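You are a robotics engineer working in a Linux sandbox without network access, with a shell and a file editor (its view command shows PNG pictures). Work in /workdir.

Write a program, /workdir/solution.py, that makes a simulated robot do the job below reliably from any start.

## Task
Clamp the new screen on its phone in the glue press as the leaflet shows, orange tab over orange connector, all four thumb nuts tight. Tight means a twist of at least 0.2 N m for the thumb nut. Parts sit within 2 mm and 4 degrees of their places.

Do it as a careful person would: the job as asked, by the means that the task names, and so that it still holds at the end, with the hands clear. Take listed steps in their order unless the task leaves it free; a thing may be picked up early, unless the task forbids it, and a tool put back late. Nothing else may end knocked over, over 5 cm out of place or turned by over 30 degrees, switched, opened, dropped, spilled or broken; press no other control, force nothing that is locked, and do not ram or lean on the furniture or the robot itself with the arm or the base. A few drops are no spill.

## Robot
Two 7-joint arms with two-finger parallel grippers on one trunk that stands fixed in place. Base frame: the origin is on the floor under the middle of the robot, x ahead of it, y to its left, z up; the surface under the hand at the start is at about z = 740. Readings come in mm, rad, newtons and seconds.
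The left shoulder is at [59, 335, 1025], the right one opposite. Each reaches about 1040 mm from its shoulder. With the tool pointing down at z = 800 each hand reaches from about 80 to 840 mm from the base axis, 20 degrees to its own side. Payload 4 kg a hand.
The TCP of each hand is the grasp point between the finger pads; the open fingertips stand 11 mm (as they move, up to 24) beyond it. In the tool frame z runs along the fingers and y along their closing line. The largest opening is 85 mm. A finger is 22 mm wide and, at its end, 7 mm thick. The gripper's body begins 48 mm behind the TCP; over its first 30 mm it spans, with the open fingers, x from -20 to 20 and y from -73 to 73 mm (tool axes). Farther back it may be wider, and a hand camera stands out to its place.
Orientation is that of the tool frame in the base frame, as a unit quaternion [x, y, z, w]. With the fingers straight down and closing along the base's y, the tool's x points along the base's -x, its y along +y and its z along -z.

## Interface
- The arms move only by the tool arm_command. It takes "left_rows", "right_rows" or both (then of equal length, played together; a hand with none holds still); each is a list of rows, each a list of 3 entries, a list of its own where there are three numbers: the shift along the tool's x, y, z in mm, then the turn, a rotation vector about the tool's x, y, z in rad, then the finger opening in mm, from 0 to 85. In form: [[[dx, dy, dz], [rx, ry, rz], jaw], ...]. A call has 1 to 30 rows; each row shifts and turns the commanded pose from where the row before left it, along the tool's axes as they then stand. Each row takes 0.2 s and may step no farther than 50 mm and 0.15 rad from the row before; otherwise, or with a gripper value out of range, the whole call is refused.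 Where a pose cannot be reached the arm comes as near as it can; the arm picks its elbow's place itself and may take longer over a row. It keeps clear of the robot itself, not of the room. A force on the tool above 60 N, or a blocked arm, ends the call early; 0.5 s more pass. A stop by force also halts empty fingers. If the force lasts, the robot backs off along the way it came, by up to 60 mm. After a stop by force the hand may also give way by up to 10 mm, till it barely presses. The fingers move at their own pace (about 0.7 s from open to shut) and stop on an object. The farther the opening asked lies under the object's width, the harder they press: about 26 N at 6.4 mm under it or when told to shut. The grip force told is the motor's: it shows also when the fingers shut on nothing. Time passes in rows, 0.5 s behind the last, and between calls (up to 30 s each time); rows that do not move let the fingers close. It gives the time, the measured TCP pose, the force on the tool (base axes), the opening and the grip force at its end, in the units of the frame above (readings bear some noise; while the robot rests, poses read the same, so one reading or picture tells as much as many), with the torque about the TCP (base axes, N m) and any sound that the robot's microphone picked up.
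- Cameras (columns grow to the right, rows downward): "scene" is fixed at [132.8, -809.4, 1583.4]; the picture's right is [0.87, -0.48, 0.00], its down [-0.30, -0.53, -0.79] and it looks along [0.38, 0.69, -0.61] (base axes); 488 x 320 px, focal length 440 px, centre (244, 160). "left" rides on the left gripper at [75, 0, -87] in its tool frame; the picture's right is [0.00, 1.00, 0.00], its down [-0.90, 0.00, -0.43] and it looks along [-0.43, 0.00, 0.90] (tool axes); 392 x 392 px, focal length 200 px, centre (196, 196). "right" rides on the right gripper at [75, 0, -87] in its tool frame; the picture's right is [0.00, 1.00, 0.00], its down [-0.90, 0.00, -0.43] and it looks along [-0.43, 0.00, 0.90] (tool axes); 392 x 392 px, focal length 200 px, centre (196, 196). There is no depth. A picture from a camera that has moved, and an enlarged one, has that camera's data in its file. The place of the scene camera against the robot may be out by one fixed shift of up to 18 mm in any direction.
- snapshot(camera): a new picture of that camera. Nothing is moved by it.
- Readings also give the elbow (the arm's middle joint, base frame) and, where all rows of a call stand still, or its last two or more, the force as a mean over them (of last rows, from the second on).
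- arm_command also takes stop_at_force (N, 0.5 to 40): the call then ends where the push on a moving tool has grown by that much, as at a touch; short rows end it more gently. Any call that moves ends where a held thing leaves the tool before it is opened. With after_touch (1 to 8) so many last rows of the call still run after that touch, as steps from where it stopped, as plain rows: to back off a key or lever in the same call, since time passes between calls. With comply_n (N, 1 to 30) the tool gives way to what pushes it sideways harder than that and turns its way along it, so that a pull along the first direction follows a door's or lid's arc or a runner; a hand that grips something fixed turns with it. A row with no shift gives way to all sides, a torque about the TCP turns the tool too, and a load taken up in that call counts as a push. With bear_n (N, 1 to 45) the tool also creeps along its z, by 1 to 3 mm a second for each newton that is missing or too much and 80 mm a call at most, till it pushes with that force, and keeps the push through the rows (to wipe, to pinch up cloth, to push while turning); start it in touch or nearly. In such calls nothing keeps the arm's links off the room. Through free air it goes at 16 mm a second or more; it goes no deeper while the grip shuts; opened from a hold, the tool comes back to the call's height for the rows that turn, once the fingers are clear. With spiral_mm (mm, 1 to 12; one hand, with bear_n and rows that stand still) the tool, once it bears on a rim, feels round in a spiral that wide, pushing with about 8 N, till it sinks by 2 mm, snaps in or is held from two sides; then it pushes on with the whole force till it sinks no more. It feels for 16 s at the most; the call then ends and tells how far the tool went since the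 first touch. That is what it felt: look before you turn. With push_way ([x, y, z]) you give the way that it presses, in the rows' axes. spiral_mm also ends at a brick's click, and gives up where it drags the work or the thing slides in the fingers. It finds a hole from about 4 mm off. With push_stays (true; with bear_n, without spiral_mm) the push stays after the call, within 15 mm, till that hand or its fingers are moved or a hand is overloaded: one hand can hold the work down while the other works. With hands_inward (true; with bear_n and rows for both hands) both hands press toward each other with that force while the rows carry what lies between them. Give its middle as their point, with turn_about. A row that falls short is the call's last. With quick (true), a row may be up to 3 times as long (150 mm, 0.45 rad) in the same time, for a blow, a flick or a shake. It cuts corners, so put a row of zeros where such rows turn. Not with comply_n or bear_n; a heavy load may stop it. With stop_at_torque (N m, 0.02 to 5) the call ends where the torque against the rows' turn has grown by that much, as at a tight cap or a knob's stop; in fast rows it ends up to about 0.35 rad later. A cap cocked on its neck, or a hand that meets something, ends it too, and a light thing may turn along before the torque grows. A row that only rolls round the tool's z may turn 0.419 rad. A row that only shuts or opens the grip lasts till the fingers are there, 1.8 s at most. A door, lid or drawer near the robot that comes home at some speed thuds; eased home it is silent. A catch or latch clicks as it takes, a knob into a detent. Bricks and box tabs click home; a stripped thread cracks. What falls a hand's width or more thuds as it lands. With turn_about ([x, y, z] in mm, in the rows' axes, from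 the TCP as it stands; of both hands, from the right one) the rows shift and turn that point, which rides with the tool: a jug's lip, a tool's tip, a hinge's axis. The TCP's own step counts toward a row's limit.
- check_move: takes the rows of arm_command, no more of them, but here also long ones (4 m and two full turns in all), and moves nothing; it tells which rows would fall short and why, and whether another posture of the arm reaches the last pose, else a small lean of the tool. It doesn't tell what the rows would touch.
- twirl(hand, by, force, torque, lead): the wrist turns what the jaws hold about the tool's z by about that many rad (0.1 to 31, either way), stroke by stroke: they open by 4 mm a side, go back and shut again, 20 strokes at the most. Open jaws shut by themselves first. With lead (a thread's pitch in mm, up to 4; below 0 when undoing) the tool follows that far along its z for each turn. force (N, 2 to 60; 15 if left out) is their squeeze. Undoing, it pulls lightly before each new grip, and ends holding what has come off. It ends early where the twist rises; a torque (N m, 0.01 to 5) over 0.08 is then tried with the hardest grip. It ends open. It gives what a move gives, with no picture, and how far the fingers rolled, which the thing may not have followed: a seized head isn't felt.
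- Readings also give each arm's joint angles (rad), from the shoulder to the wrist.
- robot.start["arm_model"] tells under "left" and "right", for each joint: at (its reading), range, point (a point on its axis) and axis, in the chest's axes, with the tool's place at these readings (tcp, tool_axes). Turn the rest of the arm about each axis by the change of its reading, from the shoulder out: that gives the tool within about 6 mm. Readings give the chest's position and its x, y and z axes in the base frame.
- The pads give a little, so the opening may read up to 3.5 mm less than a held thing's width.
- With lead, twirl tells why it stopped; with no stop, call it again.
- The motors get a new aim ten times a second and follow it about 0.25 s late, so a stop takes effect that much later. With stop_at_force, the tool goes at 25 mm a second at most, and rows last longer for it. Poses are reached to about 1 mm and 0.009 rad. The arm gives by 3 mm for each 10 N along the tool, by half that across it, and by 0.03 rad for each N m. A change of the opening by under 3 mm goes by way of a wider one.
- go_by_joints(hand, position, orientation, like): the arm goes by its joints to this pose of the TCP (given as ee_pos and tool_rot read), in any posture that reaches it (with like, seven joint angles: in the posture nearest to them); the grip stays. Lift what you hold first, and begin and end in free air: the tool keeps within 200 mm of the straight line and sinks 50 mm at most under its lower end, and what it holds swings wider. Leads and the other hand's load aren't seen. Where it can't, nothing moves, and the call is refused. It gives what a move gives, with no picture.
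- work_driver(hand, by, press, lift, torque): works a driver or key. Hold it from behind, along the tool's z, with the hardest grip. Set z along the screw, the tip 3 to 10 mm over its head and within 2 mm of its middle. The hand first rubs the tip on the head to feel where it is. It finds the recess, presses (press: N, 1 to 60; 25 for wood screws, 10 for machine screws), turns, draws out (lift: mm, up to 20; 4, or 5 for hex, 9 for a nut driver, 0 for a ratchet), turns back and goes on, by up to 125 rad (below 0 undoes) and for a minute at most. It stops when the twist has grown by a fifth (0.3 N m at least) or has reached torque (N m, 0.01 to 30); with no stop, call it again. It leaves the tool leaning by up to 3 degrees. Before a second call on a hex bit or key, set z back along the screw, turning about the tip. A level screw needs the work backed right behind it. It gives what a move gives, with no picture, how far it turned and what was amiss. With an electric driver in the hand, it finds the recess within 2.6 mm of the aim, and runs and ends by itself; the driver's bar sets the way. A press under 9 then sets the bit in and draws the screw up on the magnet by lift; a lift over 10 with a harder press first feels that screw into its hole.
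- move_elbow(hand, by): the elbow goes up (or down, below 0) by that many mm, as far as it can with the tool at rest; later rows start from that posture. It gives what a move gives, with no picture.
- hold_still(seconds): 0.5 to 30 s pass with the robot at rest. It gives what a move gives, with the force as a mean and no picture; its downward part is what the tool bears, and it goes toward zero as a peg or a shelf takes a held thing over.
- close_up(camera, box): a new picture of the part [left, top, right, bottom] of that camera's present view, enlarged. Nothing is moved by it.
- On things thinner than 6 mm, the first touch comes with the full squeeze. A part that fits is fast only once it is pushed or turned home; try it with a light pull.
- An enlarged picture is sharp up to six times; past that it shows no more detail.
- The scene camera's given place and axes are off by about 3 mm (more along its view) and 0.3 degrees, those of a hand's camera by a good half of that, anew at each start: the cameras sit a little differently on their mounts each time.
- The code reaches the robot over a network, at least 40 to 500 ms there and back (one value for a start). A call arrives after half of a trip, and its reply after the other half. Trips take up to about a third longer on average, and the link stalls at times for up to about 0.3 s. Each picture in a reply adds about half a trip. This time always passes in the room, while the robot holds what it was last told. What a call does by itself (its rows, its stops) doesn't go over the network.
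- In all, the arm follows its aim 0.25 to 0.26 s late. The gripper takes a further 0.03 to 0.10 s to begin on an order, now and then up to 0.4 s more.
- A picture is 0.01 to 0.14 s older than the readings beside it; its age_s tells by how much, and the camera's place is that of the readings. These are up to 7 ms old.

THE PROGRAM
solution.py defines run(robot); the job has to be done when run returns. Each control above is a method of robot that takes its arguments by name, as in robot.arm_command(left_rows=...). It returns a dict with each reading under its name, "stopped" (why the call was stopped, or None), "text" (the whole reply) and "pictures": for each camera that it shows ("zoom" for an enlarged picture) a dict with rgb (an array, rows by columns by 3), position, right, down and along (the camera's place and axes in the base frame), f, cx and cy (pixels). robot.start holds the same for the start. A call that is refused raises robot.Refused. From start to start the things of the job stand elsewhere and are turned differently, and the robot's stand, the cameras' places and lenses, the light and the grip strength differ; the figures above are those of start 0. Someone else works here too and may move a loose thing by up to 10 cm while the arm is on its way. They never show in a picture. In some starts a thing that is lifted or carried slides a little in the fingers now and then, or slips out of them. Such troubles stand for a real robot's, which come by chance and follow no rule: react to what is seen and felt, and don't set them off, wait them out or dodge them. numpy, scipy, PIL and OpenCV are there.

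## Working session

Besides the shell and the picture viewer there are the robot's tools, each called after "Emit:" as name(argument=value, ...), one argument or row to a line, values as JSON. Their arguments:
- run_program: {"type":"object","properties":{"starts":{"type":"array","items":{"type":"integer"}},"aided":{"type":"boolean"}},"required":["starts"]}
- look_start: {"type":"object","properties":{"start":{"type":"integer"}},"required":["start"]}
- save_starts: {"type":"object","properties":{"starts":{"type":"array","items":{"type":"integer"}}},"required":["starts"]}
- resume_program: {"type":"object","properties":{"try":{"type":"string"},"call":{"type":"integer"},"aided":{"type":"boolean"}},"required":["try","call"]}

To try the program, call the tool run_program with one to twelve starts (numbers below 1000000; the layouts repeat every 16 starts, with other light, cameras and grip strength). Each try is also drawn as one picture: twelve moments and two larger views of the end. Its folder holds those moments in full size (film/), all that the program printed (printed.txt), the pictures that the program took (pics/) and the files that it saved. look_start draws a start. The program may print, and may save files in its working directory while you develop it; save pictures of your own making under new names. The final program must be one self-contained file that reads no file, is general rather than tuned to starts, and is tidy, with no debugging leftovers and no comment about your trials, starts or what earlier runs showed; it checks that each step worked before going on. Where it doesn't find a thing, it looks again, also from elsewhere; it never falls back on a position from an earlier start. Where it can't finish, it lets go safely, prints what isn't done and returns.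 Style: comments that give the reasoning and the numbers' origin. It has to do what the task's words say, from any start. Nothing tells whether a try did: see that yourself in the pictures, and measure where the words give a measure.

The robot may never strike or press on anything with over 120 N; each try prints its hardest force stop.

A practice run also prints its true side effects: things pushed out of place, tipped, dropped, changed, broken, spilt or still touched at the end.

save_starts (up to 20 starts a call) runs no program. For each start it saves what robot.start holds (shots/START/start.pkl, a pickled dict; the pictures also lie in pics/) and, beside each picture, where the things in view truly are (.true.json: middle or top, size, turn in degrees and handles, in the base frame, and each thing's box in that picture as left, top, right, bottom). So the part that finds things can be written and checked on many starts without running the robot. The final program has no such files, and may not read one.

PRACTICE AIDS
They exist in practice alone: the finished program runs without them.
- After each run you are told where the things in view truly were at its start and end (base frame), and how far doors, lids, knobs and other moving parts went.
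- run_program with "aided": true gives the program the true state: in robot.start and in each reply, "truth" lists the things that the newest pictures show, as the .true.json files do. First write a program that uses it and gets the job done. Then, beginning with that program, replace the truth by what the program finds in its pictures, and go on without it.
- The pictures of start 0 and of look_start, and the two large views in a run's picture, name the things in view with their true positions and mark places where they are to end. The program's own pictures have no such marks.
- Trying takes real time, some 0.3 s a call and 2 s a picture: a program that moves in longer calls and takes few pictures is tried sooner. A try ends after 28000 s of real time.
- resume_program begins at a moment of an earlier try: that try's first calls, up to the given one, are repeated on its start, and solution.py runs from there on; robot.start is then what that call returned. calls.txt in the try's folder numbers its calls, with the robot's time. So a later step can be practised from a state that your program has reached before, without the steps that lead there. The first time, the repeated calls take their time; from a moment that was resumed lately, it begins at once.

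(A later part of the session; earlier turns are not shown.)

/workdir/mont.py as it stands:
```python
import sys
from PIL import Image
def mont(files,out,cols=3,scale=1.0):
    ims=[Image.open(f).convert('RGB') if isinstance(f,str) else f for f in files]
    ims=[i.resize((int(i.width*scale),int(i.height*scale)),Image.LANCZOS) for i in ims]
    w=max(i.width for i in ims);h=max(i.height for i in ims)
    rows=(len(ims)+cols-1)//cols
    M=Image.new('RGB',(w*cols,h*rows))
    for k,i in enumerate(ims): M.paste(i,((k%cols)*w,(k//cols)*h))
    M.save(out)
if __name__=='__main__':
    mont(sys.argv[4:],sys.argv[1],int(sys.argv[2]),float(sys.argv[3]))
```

```bash
cd /workdir; cat dev/hooks.py dev/build.py dev/off.py dev/pr.sh
```

```text
# ================= development hooks (never in the final file) =================
import pickle, time as _time, traceback, os, base64
np.set_printoptions(precision=2, suppress=True, linewidth=200)
DEV = dict(calls=0, t=0.0, step='', log=[], t0=_time.time())
def _sh(p): return f'{p[:3,3]} yaw {np.degrees(yaw_of(p)):.2f} tilt {np.degrees(p[:2,2])}'
class _Robot:
    def __init__(s, r): s.r = r; s.start = r.start; s.Refused = r.Refused
    def __getattr__(s, n):
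        f = getattr(s.r, n)
        def g(**k):
            DEV['calls'] += 1
            rep = f(**k)
            if 'time_s' in rep: DEV['t'] = rep['time_s']
            if n not in ('close_up', 'snapshot'):
                h = k.get('hand') or ('left' if 'left_rows' in k else 'right')
                o = {a: b for a, b in k.items() if not a.endswith('rows')}
                rows = k.get(h + '_rows', [])
                st = rep['stopped']
                if VERBOSE or (st and 'as much as was asked' not in st) or n != 'arm_command':
                    print(f"    #{DEV['calls']} t{DEV['t']:.1f} {n[:6]} {h[0]} n{len(rows)} {o} p{np.array(rep[h+'_ee_pos'])} w{rep[h+'_grip_width']} g{rep[h+'_grip_force']} F{np.array(rep[h+'_contact_force'])} T{np.array(rep[h+'_wrist_torque'])} el{np.round(rep[h+'_elbow'])} q7 {rep[h+'_joint angles'][6]}", (st or '')[:110], {a: b for a, b in rep.items() if not a.startswith(('left', 'right', 'chest', 'time_s', 'text', 'stopped', 'pictures', 'truth'))} or '')
            return rep
        return g
_close_up = Arm.close_up
def close_up(self, box):
    v = _close_up(self, box); v.n = DEV['calls']; v.hand = self.name
    return v
Arm.close_up = close_up
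_fit = fit
def fit(kind, views, guess, spread, reach=7.0):
    pose, share = _fit(kind, views, guess, spread, reach)
    if VERBOSE or share < 0.7: print(f"   fit {kind.name} v{[v.n for v in views]} {_sh(pose)} share {share:.2f} moved {change_between(guess,pose)[:3]}")
    DEV['log'].append(dict(step=DEV['step'], kind=kind.name, views=[v.n for v in views], guess=guess, spread=spread, reach=reach, pose=pose, share=share))
    for v in views:
        if not getattr(v, 'saved', False):
            v.saved = True
            DEV.setdefault('views', {})[v.n] = dict(rgb=np.round(v.rgb * v.camera.level).astype(np.uint8), level=v.camera.level, focus=v.focus, centre=v.centre, stated=v.stated_tool, hidden=np.packbits(v.hidden), opening=v.opening, hand=v.hand)
    return pose, share
_best_plan = best_plan
def best_plan(bench, arms, part, goal, start=None, obstacles=()):
    p = _best_plan(bench, arms, part, goal, start, obstacles)
    if (VERBOSE or p is None) and start is None: print('   plan', part.kind.name, part.pose[:2,3], p and f'{p.arm.name} cost {p.cost:.2f} lean {np.degrees(np.linalg.norm(lean_of(p.hold))):.0f} hold {p.hold[:3,3]} rolls {p.arm.roll_at(part.pose@p.hold):.2f} {p.arm.roll_at(p.goal@p.hold):.2f}')
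    return p
_KINDS = {k.name: k for k in (PRESS, BOARD, *NEEDED)}
def _state(job):
    b = job.bench; pk = lambda p: p and (p.kind.name, p.pose)
    d = {k: v for k, v in vars(job).items() if k not in ('robot', 'arms', 'left', 'right', 'bench', 'active', 'carrying')}
    return dict(job=d, table=b.table, press=pk(b.press), board=pk(b.board), loose=[pk(p) for p in b.loose], placed=[pk(p) for p in b.placed],
                room=None if b.room is None else np.clip(b.room, -100, 100)[::2, ::2].astype(np.int8), bare=None if b.bare is None else np.clip(b.bare, -100, 120)[::2, ::2].astype(np.int8),
                active=job.active and job.active.name, arms=[dict(jaw=a.jaw, cam=dict(vars(a.camera)), lens={k: (v[:, :1, :1] if k == 'rgb' else v) for k, v in a.lens.items()}) for a in job.arms], calls=DEV['calls'])
def _restore(job, s):
    b = job.bench; up = lambda p: p and Part(_KINDS[p[0]], p[1])
    vars(job).update(s['job']); b.table = s['table']; b.press = up(s['press']); b.board = up(s['board']); b.loose = [up(p) for p in s['loose']]; b.placed = [up(p) for p in s['placed']]
    big = lambda m: None if m is None else np.kron(m, np.ones((2, 2)))
    b.room, b.bare = big(s['room']), big(s['bare'])
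    job.active = s['active'] and getattr(job, s['active'])
    for a, d in zip(job.arms, s['arms']): a.jaw = d['jaw']; vars(a.camera).update(d['cam'])
    DEV['calls'] = s['calls']
_steps = Job.steps
STATES = {}
def _dump(job):
    pickle.dump(dict(log=DEV['log'], views=DEV.get('views', {}), states=STATES, cams={a.name: dict(vars(a.camera)) for a in job.arms}), open('log.pkl', 'wb'))
def steps(self):
    DEV['job'] = self
    if RESUME: _restore(self, RESUME[1])
    for i, (name, step) in enumerate(_steps(self)):
        if RESUME and i < RESUME[0]: continue
        if i > UNTIL: return
        def wrapped_step(i=i, name=name, step=step):
            DEV['step'] = f'{i} {name}'; STATES.setdefault(i, _state(self))
            print(f"== {i} {name} call {DEV['calls']} t {DEV['t']:.0f} real {_time.time()-DEV['t0']:.0f} cpu {_time.process_time():.0f}")
            try:
                r = step()
            except Trouble as e:
                print('  TROUBLE', e, 'call', DEV['calls']); raise
            STATES[i + 1] = _state(self)
            if i == 0:
                print('  table', round(self.bench.table, 2), 'mounts', [change_between(NOMINAL_MOUNT, a.camera.mount) * [1, 1, 1, 1e3, 1e3, 1e3] for a in self.arms])
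                for p in self.bench.parts: print('  ', p.kind.name, _sh(p.pose))
            elif self.bench.placed and i < 15: print('   ->', self.bench.placed[-1].kind.name, change_between(self.bench.press.pose, self.bench.placed[-1].pose)[:3], _sh(self.bench.placed[-1].pose))
            return r
        yield name, wrapped_step
Job.steps = steps
_run = run
def run(robot):
    if RESUME and 'left' not in robot.start.get('pictures', {}):
        robot.start['pictures'] = {n: dict(d['lens'], rgb=np.zeros((392, 392, 3))) for n, d in zip(('left', 'right'), RESUME[1]['arms'])}
    try:
        _run(_Robot(robot))
    except Exception:
        print(traceback.format_exc()[-1500:])
    finally:
        print(f"END call {DEV['calls']} t {DEV['t']:.0f} real {_time.time()-DEV['t0']:.0f}")
        if 'job' in DEV: _dump(DEV['job'])
"""build.py final | dev [v=1] [until=N] [resume=runs/xxx:step] [extra=file]"""
import sys,pickle,base64,zlib,glob
o=dict(a.split('=') for a in sys.argv[2:])
src=''.join(open(f'/workdir/dev/{p}.py').read() for p in('p1_model','p2_vision','p3_arm','p4_plan','p5_job'))
if sys.argv[1]=='dev':
    src+=f"\nVERBOSE={o.get('v',0)}\nUNTIL={o.get('until',999)}\nRESUME=None\n"
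    if 'resume' in o:
        run,step=o['resume'].split(':'); run=glob.glob(f'/workdir/runs/{run}*')[0]
        st=pickle.load(open(run+'/log.pkl','rb'))['states'][int(step)]
        src+=f"import pickle,base64,zlib\nRESUME=({step},pickle.loads(zlib.decompress(base64.b64decode({base64.b64encode(zlib.compress(pickle.dumps(st)))!r}))))\n"
        print('resume',run,'call',st['calls'])
    if 'extra' in o: src+=open(o['extra']).read()
    src+=open('/workdir/dev/hooks.py').read()
open('/workdir/solution.py','w').write(src)
compile(src,'solution.py','exec')
print(len(src.splitlines()),'lines')
# offline access to a run's views and states
import sys,pickle,time,glob; sys.path.insert(0,'/workdir'); sys.path.insert(0,'/workdir/dev')
exec(''.join(open(f'/workdir/dev/{p}.py').read() for p in('p1_model','p2_vision','p3_arm','p4_plan','p5_job')))
from PIL import Image
from mont import mont
np.set_printoptions(precision=2,suppress=True,linewidth=170)
KINDS={k.name:k for k in (PRESS,BOARD,*NEEDED)}
def show(p): return f'{p[:3,3]} yaw {np.degrees(yaw_of(p)):.2f} tilt {np.degrees(p[:2,2])}'
class Run:
    def __init__(s,name):
        s.dir=glob.glob(f'/workdir/runs/{name}*')[0]; s.d=pickle.load(open(s.dir+'/log.pkl','rb')); s.log=s.d['log']; s.states=s.d['states']
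        s.cams={}
        for h,c in s.d['cams'].items():
            s.cams[h]=Camera.__new__(Camera); vars(s.cams[h]).update(c)
    def view(s,n):
        d=s.d['views'][n]; v=View.__new__(View); v.camera=s.cams[d['hand']]; v.opening=d['opening']; v.rgb=d['rgb'].astype(np.float32)/np.float32(d['level'])
        v.focus=d['focus']; v.centre=d['centre']; v.stated_tool=d['stated']; v.n=n
        v.hidden=np.unpackbits(d['hidden'])[:v.rgb.shape[0]*v.rgb.shape[1]].reshape(v.rgb.shape[:2]); return v
    def bench(s,i):
        st=s.states[i]; b=Bench(); up=lambda p:p and Part(KINDS[p[0]],p[1])
        b.table=st['table']; b.press=up(st['press']); b.board=up(st['board']); b.loose=[up(p) for p in st['loose']]; b.placed=[up(p) for p in st['placed']]
        big=lambda m:None if m is None else np.kron(m,np.ones((2,2)))
        b.room,b.bare=big(st['room']),big(st['bare']); return b
    def last_fit(s,n): return [l for l in s.log if l['views'][-1]==n][-1]
def overlay(view,kind=None,pose=None,k=1,gamma=.8):
    im=(255*np.clip(view.rgb*view.camera.level/255,0,1)**gamma).astype(np.uint8)
    im[view.hidden>0]=(im[view.hidden>0]*.8+[40,0,40]).astype(np.uint8)
    im=cv2.resize(im,None,fx=k,fy=k,interpolation=cv2.INTER_CUBIC)
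    for e in (kind.edges if kind else []):
        s=sight(e,view,pose,.9)
        for u,m in zip(s.pixels,s.misses(pose)): cv2.circle(im,tuple(int(x) for x in np.round((u+.5)*k-.5)),1,(0,255,0) if abs(m)<.25 else (255,0,0),-1)
    cv2.putText(im,str(view.n),(4,14),0,.5,(255,255,0),1)
    return Image.fromarray(im)
def sheet(run,ns,cols=3,k=1,out='/workdir/pics/m1.png'):
    ims=[]
    for n in ns:
        l=run.last_fit(n); ims.append(overlay(run.view(n),KINDS[l['kind']],l['pose'],k))
    mont(ims,out,cols,1)
if __name__=='__main__' and len(sys.argv)>3 and sys.argv[1]=='sheet':
    sheet(Run(sys.argv[2]),[int(a) for a in sys.argv[5:]],int(sys.argv[3]),float(sys.argv[4]))
#!/bin/bash
# pr.sh run from to : compact print
sed -E "s/arm_co //; s/\{'stop_at_force': ([0-9.]+)\}/f\1/; s/ el\[[^]]*\] q7 [-0-9.]+//; s/stopped in row/ROW/; s/\((left|right) hand\): the force on the tool changed.*//; s/ +/ /g; s/ \{\}//" /workdir/runs/$1*/printed.txt | sed -n "$2,$3p" | cut -c1-${4:-170}
```

```bash
cd /workdir; bash dev/pr.sh 009 164 275 175; ls runs/009*/ runs/009*/film
```

```text
== 3 screen onto the phone call 116 t 180 real 250 cpu 21
 plan screen [549.7 316.33] left cost -0.77 lean 0 hold [-0. 0. 21.94] rolls 1.59 1.93
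 #117 t181.1 l n2 p[675.1 101.8 861.5] w58.8 g0.1 F[0.3 0.5 0.8] T[-0.03 -0.02 0.01] 
 #118 t182.9 l n6 p[549.6 315.2 861.8] w58.8 g0.0 F[0.5 0.7 0.7] T[0.05 0.04 0. ] 
 fit screen v[119] [550.21 315.35 752.42] yaw -90.36 tilt [-0. -0.] share 1.00 moved [0.98 0.51 0. ]
 plan screen [550.21 315.35] left cost -0.80 lean 0 hold [-0. 0. 21.94] rolls 1.59 1.93
 #120 t187.5 l n17 f6.0 p[549.4 315.4 781. ] w58.8 g0.1 F[-0.5 -0.3 0.2] T[ 0. -0.01 0. ] 
 fit screen v[119, 121] [550.12 315.4 752.42] yaw -90.40 tilt [-0. -0.] share 0.94 moved [-0.05 -0.08 0.01]
 fit screen v[121] [550.03 315.44 752.39] yaw -90.39 tilt [-0.05 -0.01] share 0.88 moved [-0.04 -0.09 -0.02]
 #122 t189.4 l n3 f4 p[549.2 315.7 774.6] w58.8 g0.1 F[ 0. -0.3 0.2] T[-0.01 -0.01 -0.02] 
 #123 t190.3 l n1 f6.0 p[551.2 316. 774. ] w58.8 g0.0 F[-0.2 -0.7 0.5] T[-0.02 0. -0.01] 
 #124 t191.2 l n1 f6.0 p[550.5 314.7 774.1] w58.8 g0.1 F[ 0.8 0.3 -0.5] T[-0.04 -0.02 0.02] 
 #125 t192.1 l n1 f6.0 p[549.3 315.6 774.8] w58.8 g0.1 F[ 0.4 -0.3 0.4] T[ 0. -0.03 0.03] 
 #126 t193.0 l n1 f6.0 p[550.1 315.1 773.6] w58.8 g0.0 F[ 0.3 0. -0.7] T[ 0. -0.03 -0.02] 
 #127 t193.8 l n1 f6.0 p[550.1 315.6 774.9] w58.8 g0.1 F[-0.1 0.5 -0.5] T[-0.03 -0.01 0. ] 
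 #128 t194.7 l n1 f6.0 p[550.2 315.9 774.9] w58.8 g0.1 F[-0.3 -0.4 0. ] T[-0.04 0. -0.02] 
 #129 t195.6 l n1 f6.0 p[550.5 314.5 773.7] w58.8 g0.1 F[-0.7 0.6 0.5] T[ 0. -0.01 -0.01] 
 #130 t196.5 l n1 f6.0 p[550.2 315.9 774.8] w58.8 g0.2 F[-0.1 -0.6 0. ] T[0. 0.02 0.01] 
 #131 t197.4 l n1 f6.0 p[549.1 315.8 774.4] w58.8 g0.0 F[-0.5 0.1 0. ] T[-0.02 -0.04 0.01] 
 #132 t198.3 l n1 f6.0 p[550.8 314.8 774.9] w58.8 g0.1 F[ 0.3 -0.1 0.5] T[-0.01 -0.03 0.01] 
 #133 t199.2 l n1 f6.0 p[549.9 315.4 774. ] w58.8 g0.0 F[ 0.5 0.3 -0.1] T[0. 0. 0.03] 
 #134 t200.4 l n1 p[550. 315.4 774.2] w49.2 g21.0 F[-0.9 0.1 0.3] T[ 0.03 -0.03 0.01] 
 #135 t201.5 l n2 p[549.6 316. 837.5] w49.2 g21.2 F[0.2 0.3 0.3] T[ 0.01 -0.03 -0.01] 
 #136 t204.2 l n6 p[675.8 101.5 836.3] w49.2 g21.4 F[ 0. -0.1 0.2] T[-0.01 0. 0.01] 
 fit screen v[137] [675.59 101.28 814.42] yaw -90.28 tilt [-0.05 0.2 ] share 0.95 moved [-0.16 -0.24 -0.03]
 #138 t208.0 l n10 f6.0 p[673.9 99.4 790.1] w49.2 g21.0 F[ 1.1 0.1 -0.1] T[ 0.02 -0.01 0. ] 
 fit screen v[139] [673.9 99.25 769.04] yaw -89.97 tilt [-0.12 0.32] share 0.87 moved [0.33 0.19 0.74]
 #140 t209.4 l n1 f6.0 p[674.8 100.8 787.7] w49.2 g21.1 F[0.2 0.2 0.5] T[ 0. 0. -0.01] 
 #141 t210.2 l n1 f6.0 p[674.9 100.7 787.7] w49.2 g21.2 F[-0.2 -0.2 0.1] T[ 0. -0.01 0.03] 
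 #142 t211.1 l n1 f6.0 p[675.1 100.5 787.4] w49.2 g21.6 F[-0.6 0.3 0.7] T[-0.03 0.04 0. ] 
 #143 t212.0 l n1 f6.0 p[674.5 101.2 787.5] w49.2 g21.2 F[1.6 1.3 3.5] T[-0.03 -0.06 0.01] 
 #144 t212.9 l n1 f6.0 p[674.4 101. 787.4] w49.2 g21.6 F[0.8 0.6 2.9] T[-0.07 -0.05 0.04] 
 #145 t213.7 l n1 f6.0 p[674.8 100.3 787.4] w49.2 g20.9 F[0. 0.2 1.7] T[-0.02 -0.07 0.03] 
 #146 t215.3 l n5 f3 p[674.9 99.8 787.6] w49.2 g21.1 F[-0.5 0.3 2.3] T[ 0. -0.04 -0.01] ROW 4 
 #147 t216.2 l n1 f6.0 p[674.8 99.5 788. ] w49.2 g21.3 F[-0.6 -0.3 0.2] T[-0.03 0.01 0.01] 
 fit screen v[148] [674.71 99.68 767.29] yaw -90.12 tilt [ 0.05 -0.14] share 0.90 moved [ 0.05 -0.19 -0.09]
 #149 t217.4 l n1 f6.0 p[675.7 100.6 787.5] w49.2 g21.7 F[-0.8 -0.4 -1. ] T[-0.02 -0.02 -0.01] 
 #150 t218.4 l n1 f6.0 p[674.4 99.7 787.7] w49.2 g20.9 F[0.5 0.8 0.6] T[-0.04 -0.12 0.01] 
 #151 t219.3 l n1 f6.0 p[675.6 100.9 787.7] w49.2 g21.3 F[-0.4 -0.9 0.1] T[ 0.01 -0.02 -0.03] 
 #152 t220.2 l n1 f6.0 p[674.1 100.5 787.7] w49.2 g21.6 F[-0.2 1.1 0. ] T[-0.02 0.01 -0.03] 
 #153 t221.1 l n1 f6.0 p[675.5 100.9 787.5] w49.2 g21.5 F[0.4 0.4 0.2] T[ 0.01 -0.04 -0.01] 
 #154 t221.9 l n1 f6.0 p[674.9 99.9 787.8] w49.2 g20.8 F[0.1 0.5 0.2] T[0.02 0.02 0. ] 
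 #155 t222.8 l n1 f6.0 p[675. 100. 787.8] w49.2 g21.4 F[ 0.1 1.4 -0.3] T[-0.02 -0.02 0. ] 
 #156 t223.7 l n1 f6.0 p[674.8 101.3 787.5] w49.2 g21.0 F[0.8 0.1 0.8] T[-0.04 -0.11 0. ] 
 #157 t224.6 l n1 f6.0 p[675.7 100.9 787.5] w49.2 g20.9 F[ 0.9 -0.7 0.8] T[-0.04 -0.06 0.06] 
 #158 t225.5 l n1 f6.0 p[674. 100.8 787.5] w49.2 g21.5 F[-0.7 0.9 -0.5] T[ 0.02 -0.02 -0.03] 
 #159 t226.4 l n1 f6.0 p[675.1 100.2 787.8] w49.2 g21.0 F[ 0.5 -0.9 1.1] T[-0.02 0.01 0. ] 
 #160 t227.2 l n1 f6.0 p[675.6 100. 787.8] w49.2 g21.9 F[-0.6 1.1 1.7] T[-0.03 -0.05 -0.03] 
 #161 t228.1 l n1 f6.0 p[674.9 100.4 787.8] w49.2 g21.2 F[-0.1 -0.6 1.8] T[-0.01 -0.05 0.01] 
 #162 t229.5 l n5 f3 p[674.8 100.5 787.9] w49.2 g21.0 F[-0.6 0. 1.3] T[ 0. -0.02 -0.02] ROW 3 
 #163 t230.4 l n1 f6.0 p[674.9 100.4 788. ] w49.2 g21.2 F[-0.1 0.4 0.4] T[-0.01 0. 0.01] 
 fit screen v[164] [674.55 100.05 767.56] yaw -90.02 tilt [0.21 0.42] share 0.91 moved [ 0.37 -0.11 0.91]
 #165 t231.8 l n1 f6.0 p[675. 100.5 787.9] w49.2 g20.8 F[-0.4 0.2 1.6] T[-0.03 -0.03 0.01] 
 #166 t232.7 l n1 f6.0 p[675. 100.2 787.8] w49.2 g21.2 F[-0.9 1.6 3.7] T[-0.02 -0.01 0.02] 
 #167 t233.5 l n1 f6.0 p[675.9 99.7 787.4] w49.2 g21.5 F[0.8 0.4 5.1] T[-0.08 -0.01 -0.02] 
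 #168 t234.4 l n1 f6.0 p[675.5 99.8 787.3] w49.2 g21.2 F[ 0.2 -0.8 5.7] T[-0.09 0. 0.01] 
 #169 t235.3 l n1 f6.0 p[675.1 100. 787.4] w49.2 g21.3 F[ 1.4 -0.4 5.2] T[-0.09 0.04 -0.03] 
 #170 t236.2 l n1 f6.0 p[675.1 99.8 787.4] w49.2 g21.2 F[-0.4 0.6 7.8] T[-0.11 -0.02 0.01] 
 #171 t237.1 l n1 f6.0 p[674.8 100.2 787.4] w49.2 g21.2 F[ 0.9 -0.6 6.7] T[-0.09 -0.02 -0.01] 
 #172 t238.0 l n1 f6.0 p[675. 100.2 787.4] w49.2 g21.2 F[-1.7 0.3 9.9] T[-0.14 -0.02 0.03] 
 #173 t238.9 l n1 f6.0 p[675.1 100.3 787.3] w49.2 g21.3 F[-0.8 -0.9 10.8] T[-0.15 -0.08 -0.02] 
 #174 t239.8 l n1 f6.0 p[675.2 100.3 787.3] w49.2 g20.8 F[-2.7 0.8 12.2] T[-0.09 -0.08 -0.03] 
 #175 t240.7 l n1 f6.0 p[675.5 100.3 787.2] w49.2 g22.1 F[-2.4 0.8 11.1] T[-0.09 0. 0.01] 
 #176 t241.6 l n1 f6.0 p[675.6 100.1 787.2] w49.2 g21.3 F[-1.6 0.9 13.6] T[-0.15 -0.03 0.01] 
 #177 t242.5 l n1 f6.0 p[675.6 100.1 787.2] w49.2 g21.4 F[ 1.1 -1. 13.4] T[-0.14 -0.04 0.05] 
 #178 t243.9 l n5 f3 p[675. 100.3 787.6] w49.2 g21.9 F[0.1 0.2 1. ] T[0. 0. 0.] ROW 4 
 #179 t244.8 l n1 f6.0 p[675.2 100.2 787.7] w49.2 g21.2 F[ 0. -0.6 0.7] T[ 0.02 0.01 -0.03] 
 fit screen v[180] [675.06 99.73 767.18] yaw -89.88 tilt [-0.32 -0.13] share 0.91 moved [-0.11 0. -0.27]
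 #181 t246.2 l n1 f6.0 p[675.6 100.8 787.6] w49.2 g21.2 F[-1.5 -0.2 1.3] T[-0.04 0.08 0.01] 
 #182 t247.0 l n1 f6.0 p[675.7 101.3 787.7] w49.2 g21.5 F[ 1.9 -0.6 2.9] T[-0.02 -0.07 0.04] 
 #183 t247.9 l n1 f6.0 p[675.2 101.3 787.7] w49.2 g20.2 F[2.1 0.6 3.4] T[-0.02 -0.1 0.06] 
 #184 t248.8 l n1 f6.0 p[674.7 101.1 787.3] w49.2 g20.9 F[1.4 0.5 4.7] T[-0.05 -0.14 0.01] 
 #185 t249.7 l n1 f6.0 p[674.7 100.7 787.3] w49.2 g21.3 F[-0.8 -0.2 5.3] T[-0.03 -0.11 0.02] 
 #186 t250.7 l n1 f6.0 p[674.7 100.9 787.2] w49.2 g21.1 F[ 0.8 -0.3 6.1] T[-0.08 -0.07 -0.02] 
 #187 t251.5 l n1 f6.0 p[675.5 100.7 787.4] w49.2 g21.3 F[-0.6 0.6 6.2] T[-0.04 -0.12 -0.01] 
 #188 t252.4 l n1 f6.0 p[675.4 100.9 787.3] w49.2 g21.1 F[ 1.6 -1.3 6.7] T[-0.1 -0.07 -0.04] 
 #189 t253.3 l n1 f6.0 p[675.3 100.9 787.3] w49.2 g21.8 F[1.2 0. 7.9] T[-0.06 0.01 0.01] 
 #190 t254.2 l n1 f6.0 p[675.2 101. 787.3] w49.2 g21.4 F[0.4 0. 8.4] T[-0.1 -0.04 -0.02] 
 #191 t255.7 l n5 f3 p[674.3 101.5 787.7] w49.2 g20.6 F[ 1.3 -0.1 1.3] T[-0.06 -0.05 0.03] ROW 4 
 #192 t256.7 l n1 f6.0 p[673.6 102.8 787.8] w49.2 g21.2 F[1.2 0.8 1.3] T[-0.03 0.01 0.05] 
 fit screen v[193] [674.1 102.48 767.47] yaw -90.28 tilt [-0.01 -0.19] share 0.82 moved [-0.05 0.44 -0.02]
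 #194 t258.1 l n1 f6.0 p[675.2 99.9 787.7] w49.2 g21.5 F[ 0.9 -0.8 1.6] T[ 0.01 -0.05 0.01] 
 #195 t259.0 l n1 f6.0 p[674.5 100.8 787.8] w49.2 g20.8 F[-0.6 -1.3 2. ] T[-0.06 -0.02 -0.02] 
 #196 t259.9 l n1 f6.0 p[675.3 100.7 787.3] w49.2 g21.6 F[-0.4 1.1 3.8] T[-0.06 0.04 -0.01] 
 #197 t260.8 l n1 f6.0 p[675.5 100.5 787.3] w49.2 g21.2 F[-2.9 0.5 5.6] T[-0.03 -0.05 -0.09] 
 #198 t261.8 l n1 f6.0 p[675.7 100.4 787.2] w49.2 g21.6 F[-0.7 -0.1 5.2] T[-0.03 -0.01 -0.01] 
 #199 t262.6 l n1 f6.0 p[675.7 100.5 787.2] w49.2 g21.2 F[ 0.1 -0.7 5.2] T[-0.06 0.01 0.01] 
 #200 t263.5 l n1 f6.0 p[675.6 100.6 787.2] w49.2 g20.8 F[ 1. -0.5 5.2] T[-0.02 -0.05 0.03] 
 #201 t264.4 l n1 f6.0 p[675.3 100.8 787.2] w49.2 g21.1 F[1.7 0.3 6.2] T[-0.06 -0.09 0.01] 
 #202 t265.3 l n1 f6.0 p[675. 100.5 787.2] w49.2 g21.6 F[0.4 0.9 8.2] T[-0.07 -0.1 0.03] 
 #203 t266.8 l n5 f3 p[674.2 101.3 787.7] w49.2 g21.5 F[ 0.6 -0.6 1.8] T[ 0. -0.05 0. ] ROW 4 
 #204 t267.7 l n1 f6.0 p[674. 100.4 788. ] w49.2 g20.9 F[ 0.9 0.6 -0.3] T[-0.06 0. 0.04] 
 fit screen v[205] [674.21 100.11 767.88] yaw -90.05 tilt [ 0.11 -0.14] share 0.86 moved [0.21 0.09 0.3 ]
 #206 t269.0 l n1 f6.0 p[673.7 100.5 787.9] w49.2 g21.2 F[ 1.8 -0.1 1.3] T[-0.11 -0.03 0.13] 
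 #207 t269.9 l n1 f6.0 p[674.2 100.9 787.6] w49.2 g20.3 F[ 0.7 -1.7 3.3] T[-0.1 -0.02 0.1 ] 
 #208 t270.7 l n1 f6.0 p[674.2 100.9 787.6] w49.2 g21.2 F[1.2 0.3 4. ] T[-0.15 -0.06 0.05] 
 #209 t271.6 l n1 f6.0 p[674.3 100.9 787.5] w49.2 g21.4 F[ 1. -0.2 6.3] T[-0.19 -0.06 0.03] 
 #210 t272.5 l n1 f6.0 p[674.4 100.7 787.4] w49.2 g20.6 F[0. 1.7 7.6] T[-0.06 -0.14 0.09] 
 #211 t273.4 l n1 f6.0 p[674.3 100.8 787.3] w49.2 g21.6 F[2.3 0.4 5.4] T[-0.1 -0.15 0.06] 
 #212 t274.2 l n1 f6.0 p[674.4 100.9 787.2] w49.2 g21.6 F[1.8 0.4 7.8] T[-0.07 -0.18 0.12] 
 #213 t275.1 l n1 f6.0 p[674.5 100.7 787.2] w49.2 g21.1 F[ 0.5 0.9 10.5] T[-0.09 -0.2 0.03] 
 #214 t276.0 l n1 f6.0 p[674.5 100.6 787.2] w49.2 g21.3 F[0.7 0.7 9.7] T[-0.07 -0.22 0.01] 
 #215 t276.9 l n1 f6.0 p[674.4 100.7 787.1] w49.2 g20.9 F[1.8 1.3 9.4] T[-0.12 -0.19 0.22] 
 #216 t277.8 l n1 f6.0 p[674.4 100.4 787.1] w49.2 g20.9 F[ 4.1 1.4 10.9] T[-0.14 -0.25 0.09] 
 #217 t278.6 l n1 f6.0 p[674.4 100.5 787.1] w49.2 g21.7 F[ 2.8 -0.9 11.2] T[-0.13 -0.2 0.16] 
 #218 t279.5 l n1 f6.0 p[674.3 100.6 787. ] w49.2 g21.4 F[ 4.9 -0.7 11. ] T[-0.08 -0.28 0.22] 
 #219 t281.0 l n5 f3 p[674.3 100.7 787.5] w49.2 g21.5 F[ 1.1 -0.1 1.9] T[-0.02 -0.07 0.05] ROW 4 
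 #220 t281.9 l n1 f6.0 p[674.4 100.7 787.7] w49.2 g20.9 F[ 0.1 0.3 -0.2] T[ 0. -0.05 -0.01] 
 fit screen v[221] [674.41 100.37 767.31] yaw -90.26 tilt [-0.2 0.01] share 0.90 moved [ 0.02 -0.2 -0.15]
 TROUBLE the screen does not go into its place call 221
screen onto the phone: the screen does not go into its place
 #222 t283.6 l n2 p[674.4 100. 860.9] w49.2 g21.6 F[-1.1 1.1 -0.1] T[-0.04 -0.01 0.02] 
runs/009_start0/:
calls.txt
film
film.png
log.pkl
pics
printed.txt
solution.py

runs/009_start0/film:
00_0s.png
01_35s.png
02_60s.png
03_87s.png
04_116s.png
05_148s.png
06_188s.png
07_234s.png
08_292s.png
09_353s.png
10_438s.png
11_539s.png
```

```bash
cd /workdir; bash dev/pr.sh 009 112 163 165; python3 - <<'E'
import json,glob
f=sorted(glob.glob('shots/0/**/*.true.json',recursive=True))
print(f)
for t in json.load(open(f[-1])) if isinstance(json.load(open(f[-1])),list) else json.load(open(f[-1])).items(): print(t)
E
```

```text
 #71 t129.5 l n1 f6.0 p[675.6 100.1 776.5] w59.9 g22.0 F[-0.7 0. -0.5] T[-0.01 0. -0.01] 
 #72 t130.4 l n1 f6.0 p[675.7 100.2 776.8] w59.9 g21.0 F[ 0.2 -0.3 -0.9] T[-0.01 -0.02 -0.03] 
 #73 t131.3 l n1 f6.0 p[674.5 100.9 777.1] w59.9 g21.2 F[-0.2 0.2 -0.9] T[-0.02 0. 0.01] 
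 #74 t132.3 l n1 f6.0 p[675.2 99.2 776.7] w59.9 g21.0 F[ 0.5 0. -0.8] T[-0.01 0.03 -0.04] 
 #75 t133.3 l n1 f6.0 p[674.7 100.9 777.1] w59.9 g20.8 F[ 0.3 0.3 -0.5] T[-0.02 0.02 0.01] 
 #76 t134.2 l n1 f6.0 p[675.6 100. 776.9] w59.9 g21.0 F[0.5 0.2 0.6] T[-0.01 0.04 0. ] 
 #77 t135.1 l n1 f6.0 p[674.5 101. 776.6] w59.9 g21.4 F[ 0.6 0.8 -0.8] T[-0.01 0.03 -0.03] 
 #78 t136.6 l n4 f3 p[674.8 100. 772.9] w59.9 g21.4 F[ 0.1 -0.9 -0.3] T[-0.02 -0.02 -0.01] 
 #79 t137.9 l n3 f6 p[675. 99.9 771.8] w59.9 g21.0 F[-1.4 0.3 3.4] T[0.04 0.02 0.02] 
 #80 t139.4 l n1 p[675. 99.9 771.8] w68.3 g0.1 F[ 0.2 -0.7 0.2] T[ 0.02 0. -0.02] 
 #81 t140.3 l n1 p[674. 100.6 786.2] w68.3 g0.0 F[ 0.1 0. -0.6] T[ 0.02 -0.04 0.02] 
 fit mould v[82] [674.87 100.63 751.82] yaw 89.93 tilt [-0.12 0.07] share 1.00 moved [0.29 0.11 0.11]
 -> mould [-0.29 -0.11 0.11] [674.87 100.63 751.82] yaw 89.93 tilt [-0.12 0.07]
== 2 phone into the mould call 82 t 140 real 180 cpu 20
 plan phone [638.29 315.82] left cost -0.77 lean 0 hold [-0. 0. 22.32] rolls 1.61 1.93
 #83 t141.8 l n2 p[674.2 100.6 862.6] w62.1 g0.0 F[-0.4 0.2 -0.5] T[ 0. -0.04 -0.01] 
 #84 t143.5 l n5 p[637.6 315.7 858.8] w62.1 g0.0 F[-0.3 -0.6 -0.1] T[ 0.03 -0.02 -0.02] 
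 fit phone v[85] [640.06 315.2 752.41] yaw -90.39 tilt [-0. -0.] share 1.00 moved [0.64 1.77 0. ]
 plan phone [640.06 315.2 ] left cost -0.80 lean 0 hold [-0. 0. 22.32] rolls 1.59 1.93
 #86 t147.7 l n15 f6.0 p[641. 315.9 787. ] w62.1 g0.1 F[ 0.5 0.7 -0.7] T[0. 0.01 0. ] 
 fit phone v[85, 87] [640.04 315.12 752.41] yaw -90.38 tilt [-0. 0.] share 1.00 moved [ 0.08 -0.03 -0. ]
 fit phone v[87] [639.99 315.19 752.22] yaw -90.36 tilt [-0.02 -0.04] share 1.00 moved [-0.07 -0.04 -0.19]
 #88 t149.9 l n5 f4 p[640.9 314.9 775.3] w62.1 g0.2 F[-0.1 -0.2 -0.8] T[ 0.03 0.01 -0.01] 
 #89 t150.8 l n1 f6.0 p[640. 315.6 774.7] w62.1 g0.1 F[ 0.2 -0.3 -0.5] T[ 0.02 0.01 -0.01] 
 #90 t152.1 l n1 p[640. 315.4 774.6] w51.7 g22.0 F[ 0.4 -0.2 0.1] T[ 0. -0.03 -0.01] 
 #91 t153.2 l n2 p[639.7 315.2 837.2] w51.7 g21.2 F[-0.4 0.2 -1.3] T[ 0. 0.01 -0.02] 
 #92 t154.8 l n5 p[674.2 100.4 836.4] w51.7 g21.1 F[-0.2 0.9 -2.2] T[-0.03 0.07 0.01] 
 fit phone v[93] [673.88 99.94 813.65] yaw -89.96 tilt [ 0.13 -0.16] share 1.00 moved [-0.2 -0.13 -0.31]
 #94 t157.9 l n10 f6.0 p[676.8 101. 785.7] w51.7 g21.1 F[ 0.5 0.3 -1.5] T[-0.01 0.01 -0.04] 
 fit phone v[95] [676.69 100.65 763.29] yaw -89.97 tilt [0.33 0.22] share 0.99 moved [ 0. -0.01 -0.03]
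 #96 t159.2 l n1 f6.0 p[674.8 100.3 785.3] w51.7 g21.1 F[ 0.2 0.7 -0.7] T[0. 0.01 0. ] 
 #97 t160.1 l n1 f6.0 p[674.9 100.3 785.3] w51.7 g21.0 F[-1. 0. -0.3] T[-0.01 0. 0.02] 
 #98 t160.9 l n1 f6.0 p[675. 100.8 784.4] w51.7 g21.1 F[-0.4 -0.4 -0.5] T[0.02 0.01 0. ] 
 #99 t161.8 l n1 f6.0 p[674.9 100.9 785. ] w51.7 g21.4 F[-0.1 0.8 -0.9] T[-0.02 0.01 -0.02] 
 #100 t163.5 l n5 f3 p[675. 100.7 781.5] w51.7 g20.9 F[-1. -0.6 1.5] T[0.06 0.04 0.08] 
 #101 t165.0 l n4 f6 p[675.1 100.5 780.4] w51.7 g21.4 F[-2.3 -1.1 6.1] T[0.1 0.13 0.01] 
 #102 t166.1 l n2 f6.0 p[675.1 100.7 780.7] w51.7 g21.4 F[-1.4 -3.1 -0.6] T[-0.02 0.05 -0.02] 
 fit phone v[103] [675.13 100.62 758.46] yaw -90.07 tilt [-0.22 -1.14] share 1.00 moved [-0.06 -0. 0.05]
 #104 t167.4 l n1 f6.0 p[675.2 102. 785.3] w51.7 g21.6 F[ 0. -0.2 -0.7] T[-0.01 0. 0.03] 
 #105 t168.3 l n1 f6.0 p[674.7 100.8 785. ] w51.7 g21.3 F[-1. -0.6 -1. ] T[0. 0. 0.02] 
 #106 t169.1 l n1 f6.0 p[674.6 100.7 785. ] w51.7 g21.3 F[ 0.2 -0.3 -1.4] T[0.01 0. 0.01] 
 #107 t170.0 l n1 f6.0 p[674.7 100.6 784.8] w51.7 g21.3 F[ 0.1 0.3 -1.7] T[-0.03 0.03 -0.01] 
 #108 t170.9 l n1 f6.0 p[675.3 101.7 785.3] w51.7 g21.2 F[-0.7 0.3 -1.2] T[-0.02 0.01 -0.01] 
 #109 t171.9 l n1 f6.0 p[674.5 100.5 784.2] w51.7 g21.1 F[ 0.3 0.3 -0.9] T[ 0.02 0.05 -0.01] 
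 #110 t172.8 l n1 f6.0 p[674.9 100.7 785.3] w51.7 g21.3 F[ 0.4 0.6 -0.9] T[-0.01 0.04 0.01] 
 #111 t173.7 l n1 f6.0 p[674.9 101.1 784.8] w51.7 g20.9 F[ 1.1 -0.5 -0.6] T[-0.01 -0.02 0.01] 
 #112 t175.4 l n5 f3 p[674.9 100.8 781.6] w51.7 g21.5 F[ 0. -1. 0.6] T[0.09 0.02 0.02] 
 #113 t177.2 l n4 f6 p[675. 100.9 779.4] w51.7 g21.4 F[0.4 0. 1.1] T[-0.02 0.01 0.02] ROW 4 
 #114 t178.5 l n1 p[674.9 101. 779.3] w60.4 g0.1 F[ 0.6 -1. 0.3] T[ 0. -0.02 0. ] 
 #115 t179.5 l n1 p[675. 100.7 795.3] w60.4 g0.0 F[ 0.2 -0.2 -0.1] T[-0.02 0.03 -0.01] 
 fit phone v[116] [674.78 100.47 757.12] yaw -90.16 tilt [-0.05 -0.22] share 1.00 moved [ 0.16 -0.09 0.41]
 -> phone [-0.13 -0.2 5.41] [674.78 100.47 757.12] yaw -90.16 tilt [-0.05 -0.22]
['shots/0/pics/000_left.true.json', 'shots/0/pics/000_right.true.json', 'shots/0/pics/000_scene.true.json']
('time_s', 0.0)
('things', [{'name': 'phone mould', 'centre': [782.0, 179.0, 748.0], 'size': [126.0, 60.0, 10.0], 'yaw': -89.0, 'tilt': 3, 'foot_top_z': [740.0, 756.0], 'box': [249, 129, 285, 157]}, {'name': 'open phone', 'centre': [640.0, 315.0, 757.0], 'size': [116.0, 52.0, 8.0], 'yaw': -90.0, 'tilt': 0, 'foot_top_z': [753.0, 761.0], 'box': [196, 122, 224, 144]}, {'name': 'replacement screen', 'centre': [550.0, 316.0, 754.0], 'size': [113.0, 49.0, 3.0], 'yaw': -90.0, 'tilt': 0, 'foot_top_z': [753.0, 756.0], 'box': [172, 130, 199, 151]}, {'name': 'pressure pad', 'centre': [549.0, 129.0, 744.0], 'size': [112.0, 48.0, 9.0], 'yaw': 171.0, 'tilt': 0, 'foot_top_z': [740.0, 749.0], 'box': [189, 165, 229, 184]}, {'name': 'press plate', 'centre': [683.0, -119.0, 756.0], 'size': [132.0, 120.0, 32.0], 'yaw': -100.0, 'tilt': 0, 'foot_top_z': [740.0, 772.0], 'box': [263, 189, 323, 231]}, {'name': 'rubber buffer', 'centre': [592.0, -8.0, 745.0], 'size': [18.0, 18.0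, 10.0], 'yaw': -31.0, 'tilt': 0, 'foot_top_z': [740.0, 750.0], 'box': [240, 193, 247, 199]}, {'name': 'rubber buffer', 'centre': [546.0, 4.0, 745.0], 'size': [18.0, 18.0, 10.0], 'yaw': 49.0, 'tilt': 0, 'foot_top_z': [740.0, 750.0], 'box': [224, 195, 231, 202]}, {'name': 'rubber buffer', 'centre': [646.0, -223.0, 745.0], 'size': [18.0, 18.0, 10.0], 'yaw': 11.0, 'tilt': 0, 'foot_top_z': [740.0, 750.0], 'box': [299, 235, 307, 243]}, {'name': 'rubber buffer', 'centre': [541.0, 57.0, 745.0], 'size': [18.0, 18.0, 10.0], 'yaw': 112.0, 'tilt': 0, 'foot_top_z': [740.0, 750.0], 'box': [214, 185, 221, 192]}, {'name': 'thumb nut', 'centre': [477.0, 202.0, 747.0], 'size': [26.0, 26.0, 14.0], 'yaw': 96.0, 'tilt': 0, 'foot_top_z': [740.0, 754.0], 'box': [173, 163, 182, 171]}, {'name': 'thumb nut', 'centre': [641.0, 201.0, 747.0], 'size': [26.0, 26.0, 14.0], 'yaw': -168.0, 'tilt': 0, 'foot_top_z': [740.0, 754.0], 'box': [221, 148, 229, 154]}, {'name': 'thumb nut', 'centre': [487.0, -241.0, 747.0], 'size': [26.0, 26.0, 14.0], 'yaw': 176.0, 'tilt': 0, 'foot_top_z': [740.0, 754.0], 'box': [247, 262, 258, 273]}, {'name': 'thumb nut', 'centre': [671.0, -5.0, 747.0], 'size': [26.0, 26.0, 14.0], 'yaw': -110.0, 'tilt': 0, 'foot_top_z': [740.0, 754.0], 'box': [262, 181, 271, 190]}, {'name': 'screen parts board', 'centre': [640.0, 315.0, 746.0], 'size': [160.0, 270.0, 13.0], 'yaw': -90.0, 'tilt': 0, 'foot_top_z': [740.0, 753.0], 'box': [164, 114, 253, 160]}])
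```

```bash
cd /workdir; python3 dev/off.py sheet 009 2 1.5 116 137 148 180; bash dev/pr.sh 009 275 330 165
```

```text
 #222 t283.6 l n2 p[674.4 100. 860.9] w49.2 g21.6 F[-1.1 1.1 -0.1] T[-0.04 -0.01 0.02] 
 #223 t285.6 l n6 p[529.2 -99.9 861.5] w49.2 g21.3 F[-0.7 -0.8 1. ] T[ 0.03 -0.03 0. ] 
 #224 t292.3 l n30 f4 p[ 530. -100.9 770.4] w49.2 g21.6 F[-0.2 -1. -0.1] T[-0.02 0.01 0.02] 
 #225 t294.1 l n6 f4 p[ 530.4 -100.5 761.5] w49.2 g21.0 F[-0.5 0.9 0.3] T[ 0.02 -0.04 -0.03] ROW 6 
 #226 t295.2 l n1 p[ 530.5 -100.4 761.2] w57.0 g0.2 F[ 0.1 -0.3 -0.9] T[ 0. 0.01 -0.02] 
 #227 t296.5 l n3 p[ 530.2 -101.3 862.6] w59.7 g0.0 F[-0.1 1. -0.4] T[-0.01 -0.03 0.01] 
 #228 t300.4 l n16 p[ 634.6 274.8 1038.6] w59.7 g0.0 F[ 0. -0.9 0.2] T[0.02 0.01 0.01] 
 #231 t303.2 l n7 p[ 632.7 -20.1 1039.7] w59.7 g0.0 F[-0.5 -0.7 0.3] T[0. 0.04 0.01] 
 #234 t307.8 l n11 p[390.1 371.1 998.6] w59.7 g0.0 F[-0.5 0.7 0.5] T[-0.02 0.01 0. ] 
 #235 t314.8 r n28 p[ 633.3 -315.5 1040. ] w60.2 g0.1 F[-0.4 -0.4 -0.5] T[-0.01 -0.01 0.02] 
 fit screen v[232, 236, 237] [530.4 -99.75 739.71] yaw -42.64 tilt [ 0. -0.] share 0.73 moved [-3.24 -2.71 -0. ]
 fit pressure pad v[232, 229, 230] [548.47 129.58 739.72] yaw 170.81 tilt [-0. -0.] share 0.98 moved [-0.08 0.26 0. ]
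 fit press plate v[233, 237, 232] [ 682.2 -117.8 739.71] yaw 78.96 tilt [-0. -0.] share 0.82 moved [-0.19 0.77 -0. ]
 fit rubber buffer v[232, 233, 236] [590.22 -8.54 739.71] yaw -90.16 tilt [0. 0.] share 0.62 moved [ 1.14 -1.18 -0. ]
 fit rubber buffer v[232, 233, 236] [546.28 4.52 739.71] yaw -90.16 tilt [0. 0.] share 0.73 moved [ 0.05 0.28 -0. ]
 fit rubber buffer v[232, 233, 230] [540.6 57.22 739.71] yaw -90.16 tilt [ 0. -0.] share 0.77 moved [-0.22 0.6 -0. ]
 fit rubber buffer v[237, 236, 232] [ 645.17 -223.16 739.71] yaw -90.16 tilt [-0. -0.] share 1.00 moved [ 0.16 0.17 -0. ]
 fit thumb nut v[236, 237, 232] [ 486.29 -240.05 739.71] yaw -90.16 tilt [ 0. -0.] share 1.00 moved [ 0.05 0.69 -0. ]
 fit thumb nut v[232, 233, 237] [670.61 -3.86 739.71] yaw -90.16 tilt [ 0. -0.] share 0.83 moved [3.19 0.62 0. ]
 fit thumb nut v[230, 229, 233] [640.77 201.41 739.71] yaw -90.16 tilt [ 0. -0.] share 0.92 moved [-0.57 -0.73 0. ]
 fit thumb nut v[229, 233, 232] [476.19 203.24 739.71] yaw -90.16 tilt [-0. -0.] share 1.00 moved [ 1.76 -0.81 -0. ]
== 3 screen onto the phone call 237 t 315 real 471 cpu 29
 plan screen [530.4 -99.75] left cost 0.97 lean 0 hold [-0. 0. 21.94] rolls 3.14 1.93
 #238 t323.1 r n8 p[ 350.9 -480.2 999.8] w60.2 g0.1 F[ 0.2 0. -0.6] T[-0.03 0.01 0.04] 
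 #239 t328.8 l n21 p[529.3 -99.6 860.4] w58.8 g0.1 F[ 0. -0.8 0. ] T[ 0. 0. -0.01] 
 fit screen v[240] [ 530.56 -100.55 739.72] yaw -42.36 tilt [ 0. -0.] share 1.00 moved [ 0.66 -0.48 0. ]
 plan screen [ 530.56 -100.55] left cost 0.74 lean 0 hold [-0. 0. 21.94] rolls 3.14 1.93
 #241 t333.8 l n19 f6.0 p[ 531. -101.5 768.4] w58.8 g0.1 F[-0.1 -0.1 -1.1] T[ 0.04 -0.03 0.03] 
 fit screen v[240, 242] [ 530.56 -100.6 739.71] yaw -42.39 tilt [-0. 0.] share 1.00 moved [ 0.04 -0.03 -0. ]
 fit screen v[242] [ 530.48 -100.59 739.47] yaw -42.35 tilt [-0.05 -0.04] share 1.00 moved [-0.07 -0.05 -0.24]
 #243 t335.8 l n3 f4 p[ 530. -100.9 762. ] w58.8 g0.1 F[-0.2 0.6 0.8] T[0.01 0.02 0. ] 
 #244 t336.7 l n1 f6.0 p[530.4 -99.8 761.9] w58.8 g0.1 F[0.3 0. 0.5] T[ 0. -0.01 0.02] 
 #245 t337.7 l n1 f6.0 p[ 530.8 -101.2 760.8] w58.8 g0.1 F[ 0.8 0.1 -0.2] T[-0.01 0.01 -0.03] 
 #246 t338.6 l n1 f6.0 p[530.6 -99.7 761.8] w58.8 g0.1 F[0.3 0.8 0.3] T[ 0.01 0.04 -0.01] 
 #247 t339.5 l n1 f6.0 p[ 530.9 -101. 761.6] w58.8 g0.1 F[-0.5 0.4 -0.1] T[ 0. -0.03 -0.01] 
 #248 t340.4 l n1 f6.0 p[ 530.1 -100.5 761.6] w58.8 g0.1 F[ 0.7 -0.1 0.3] T[0. 0.03 0.01] 
 #249 t342.0 l n1 f6.0 p[ 530.6 -100.6 761.5] w58.8 g0.0 F[-0.6 0.7 -0.3] T[ 0.01 -0.03 -0.02] 
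 #250 t343.3 l n1 p[ 531.9 -101.3 764.5] w40.1 g0.2 F[1.7 0.4 3.9] T[-0.03 0.04 0.02] 
 TROUBLE the screen is not in the fingers call 250
screen onto the phone: the screen is not in the fingers
 #251 t344.8 l n1 p[ 531.7 -101.3 764.6] w48.2 g0.1 F[-0.7 0.4 0.5] T[-0.05 0.02 0.03] 
 #252 t346.1 l n3 p[ 530.2 -102. 857.4] w60.0 g0.1 F[ 0. -0.5 -0.7] T[0.04 0.02 0.03] 
 #253 t350.0 l n16 p[ 519.9 375.8 1038.9] w60.0 g0.0 F[-0.9 -0.2 -1. ] T[ 0.03 0.01 -0.02] 
 #256 t352.6 l n7 p[ 519.1 79.2 1038.8] w60.0 g0.1 F[-0.4 0.5 1. ] T[-0.04 0.01 -0.02] 
 #259 t356.2 l n8 p[393.1 370.5 998.2] w60.0 g0.0 F[-0.9 -0.4 -0.5] T[ 0.02 -0.04 0.01] 
 #260 t358.4 r n8 p[ 520.6 -214.2 1039.6] w60.2 g0.1 F[-0.6 0.2 0.9] T[-0.01 -0.01 -0.03] 
 fit screen v[262, 261, 257] [ 527.79 -104.3 739.71] yaw -42.95 tilt [-0. 0.] share 0.87 moved [ 0.21 1.29 -0. ]
 fit pressure pad v[258, 257, 262] [548.7 129.32 739.71] yaw 170.92 tilt [-0. -0.] share 1.00 moved [ 0.95 0.16 -0. ]
 fit press plate v[262, 258, 261] [ 681.57 -118.54 739.71] yaw 79.49 tilt [0. 0.] share 0.91 moved [-0.3 1.4 -0.01]
 fit rubber buffer v[262, 261, 257] [ 644.4 -223.13 739.71] yaw -90.16 tilt [-0. 0.] share 0.90 moved [ 0.02 -0.27 -0. ]
 fit rubber buffer v[258, 262, 261] [591.04 -7.25 739.71] yaw -90.16 tilt [-0. -0.] share 0.87 moved [-0.75 0.47 -0. ]
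 fit rubber buffer v[257, 258, 262] [545.82 4.57 739.71] yaw -90.16 tilt [-0. 0.] share 0.91 moved [-0.17 -0.18 -0. ]
 fit rubber buffer v[257, 258, 262] [540.13 57.25 739.71] yaw -90.16 tilt [-0. 0.] share 0.67 moved [-0.58 -0.1 -0. ]
 fit thumb nut v[258, 257, 255] [641.02 201.04 739.71] yaw -90.16 tilt [-0. 0.] share 0.92 moved [-0.54 -0.31 -0. ]
 fit thumb nut v[257, 258, 254] [476.66 202.79 739.71] yaw -90.16 tilt [ 0. -0.] share 0.99 moved [ 0.48 0.48 -0. ]
 fit thumb nut v[261, 262, 257] [ 486.31 -240.36 739.71] yaw -90.16 tilt [ 0. -0.] share 0.99 moved [ 1.7 -1.01 -0. ]
```

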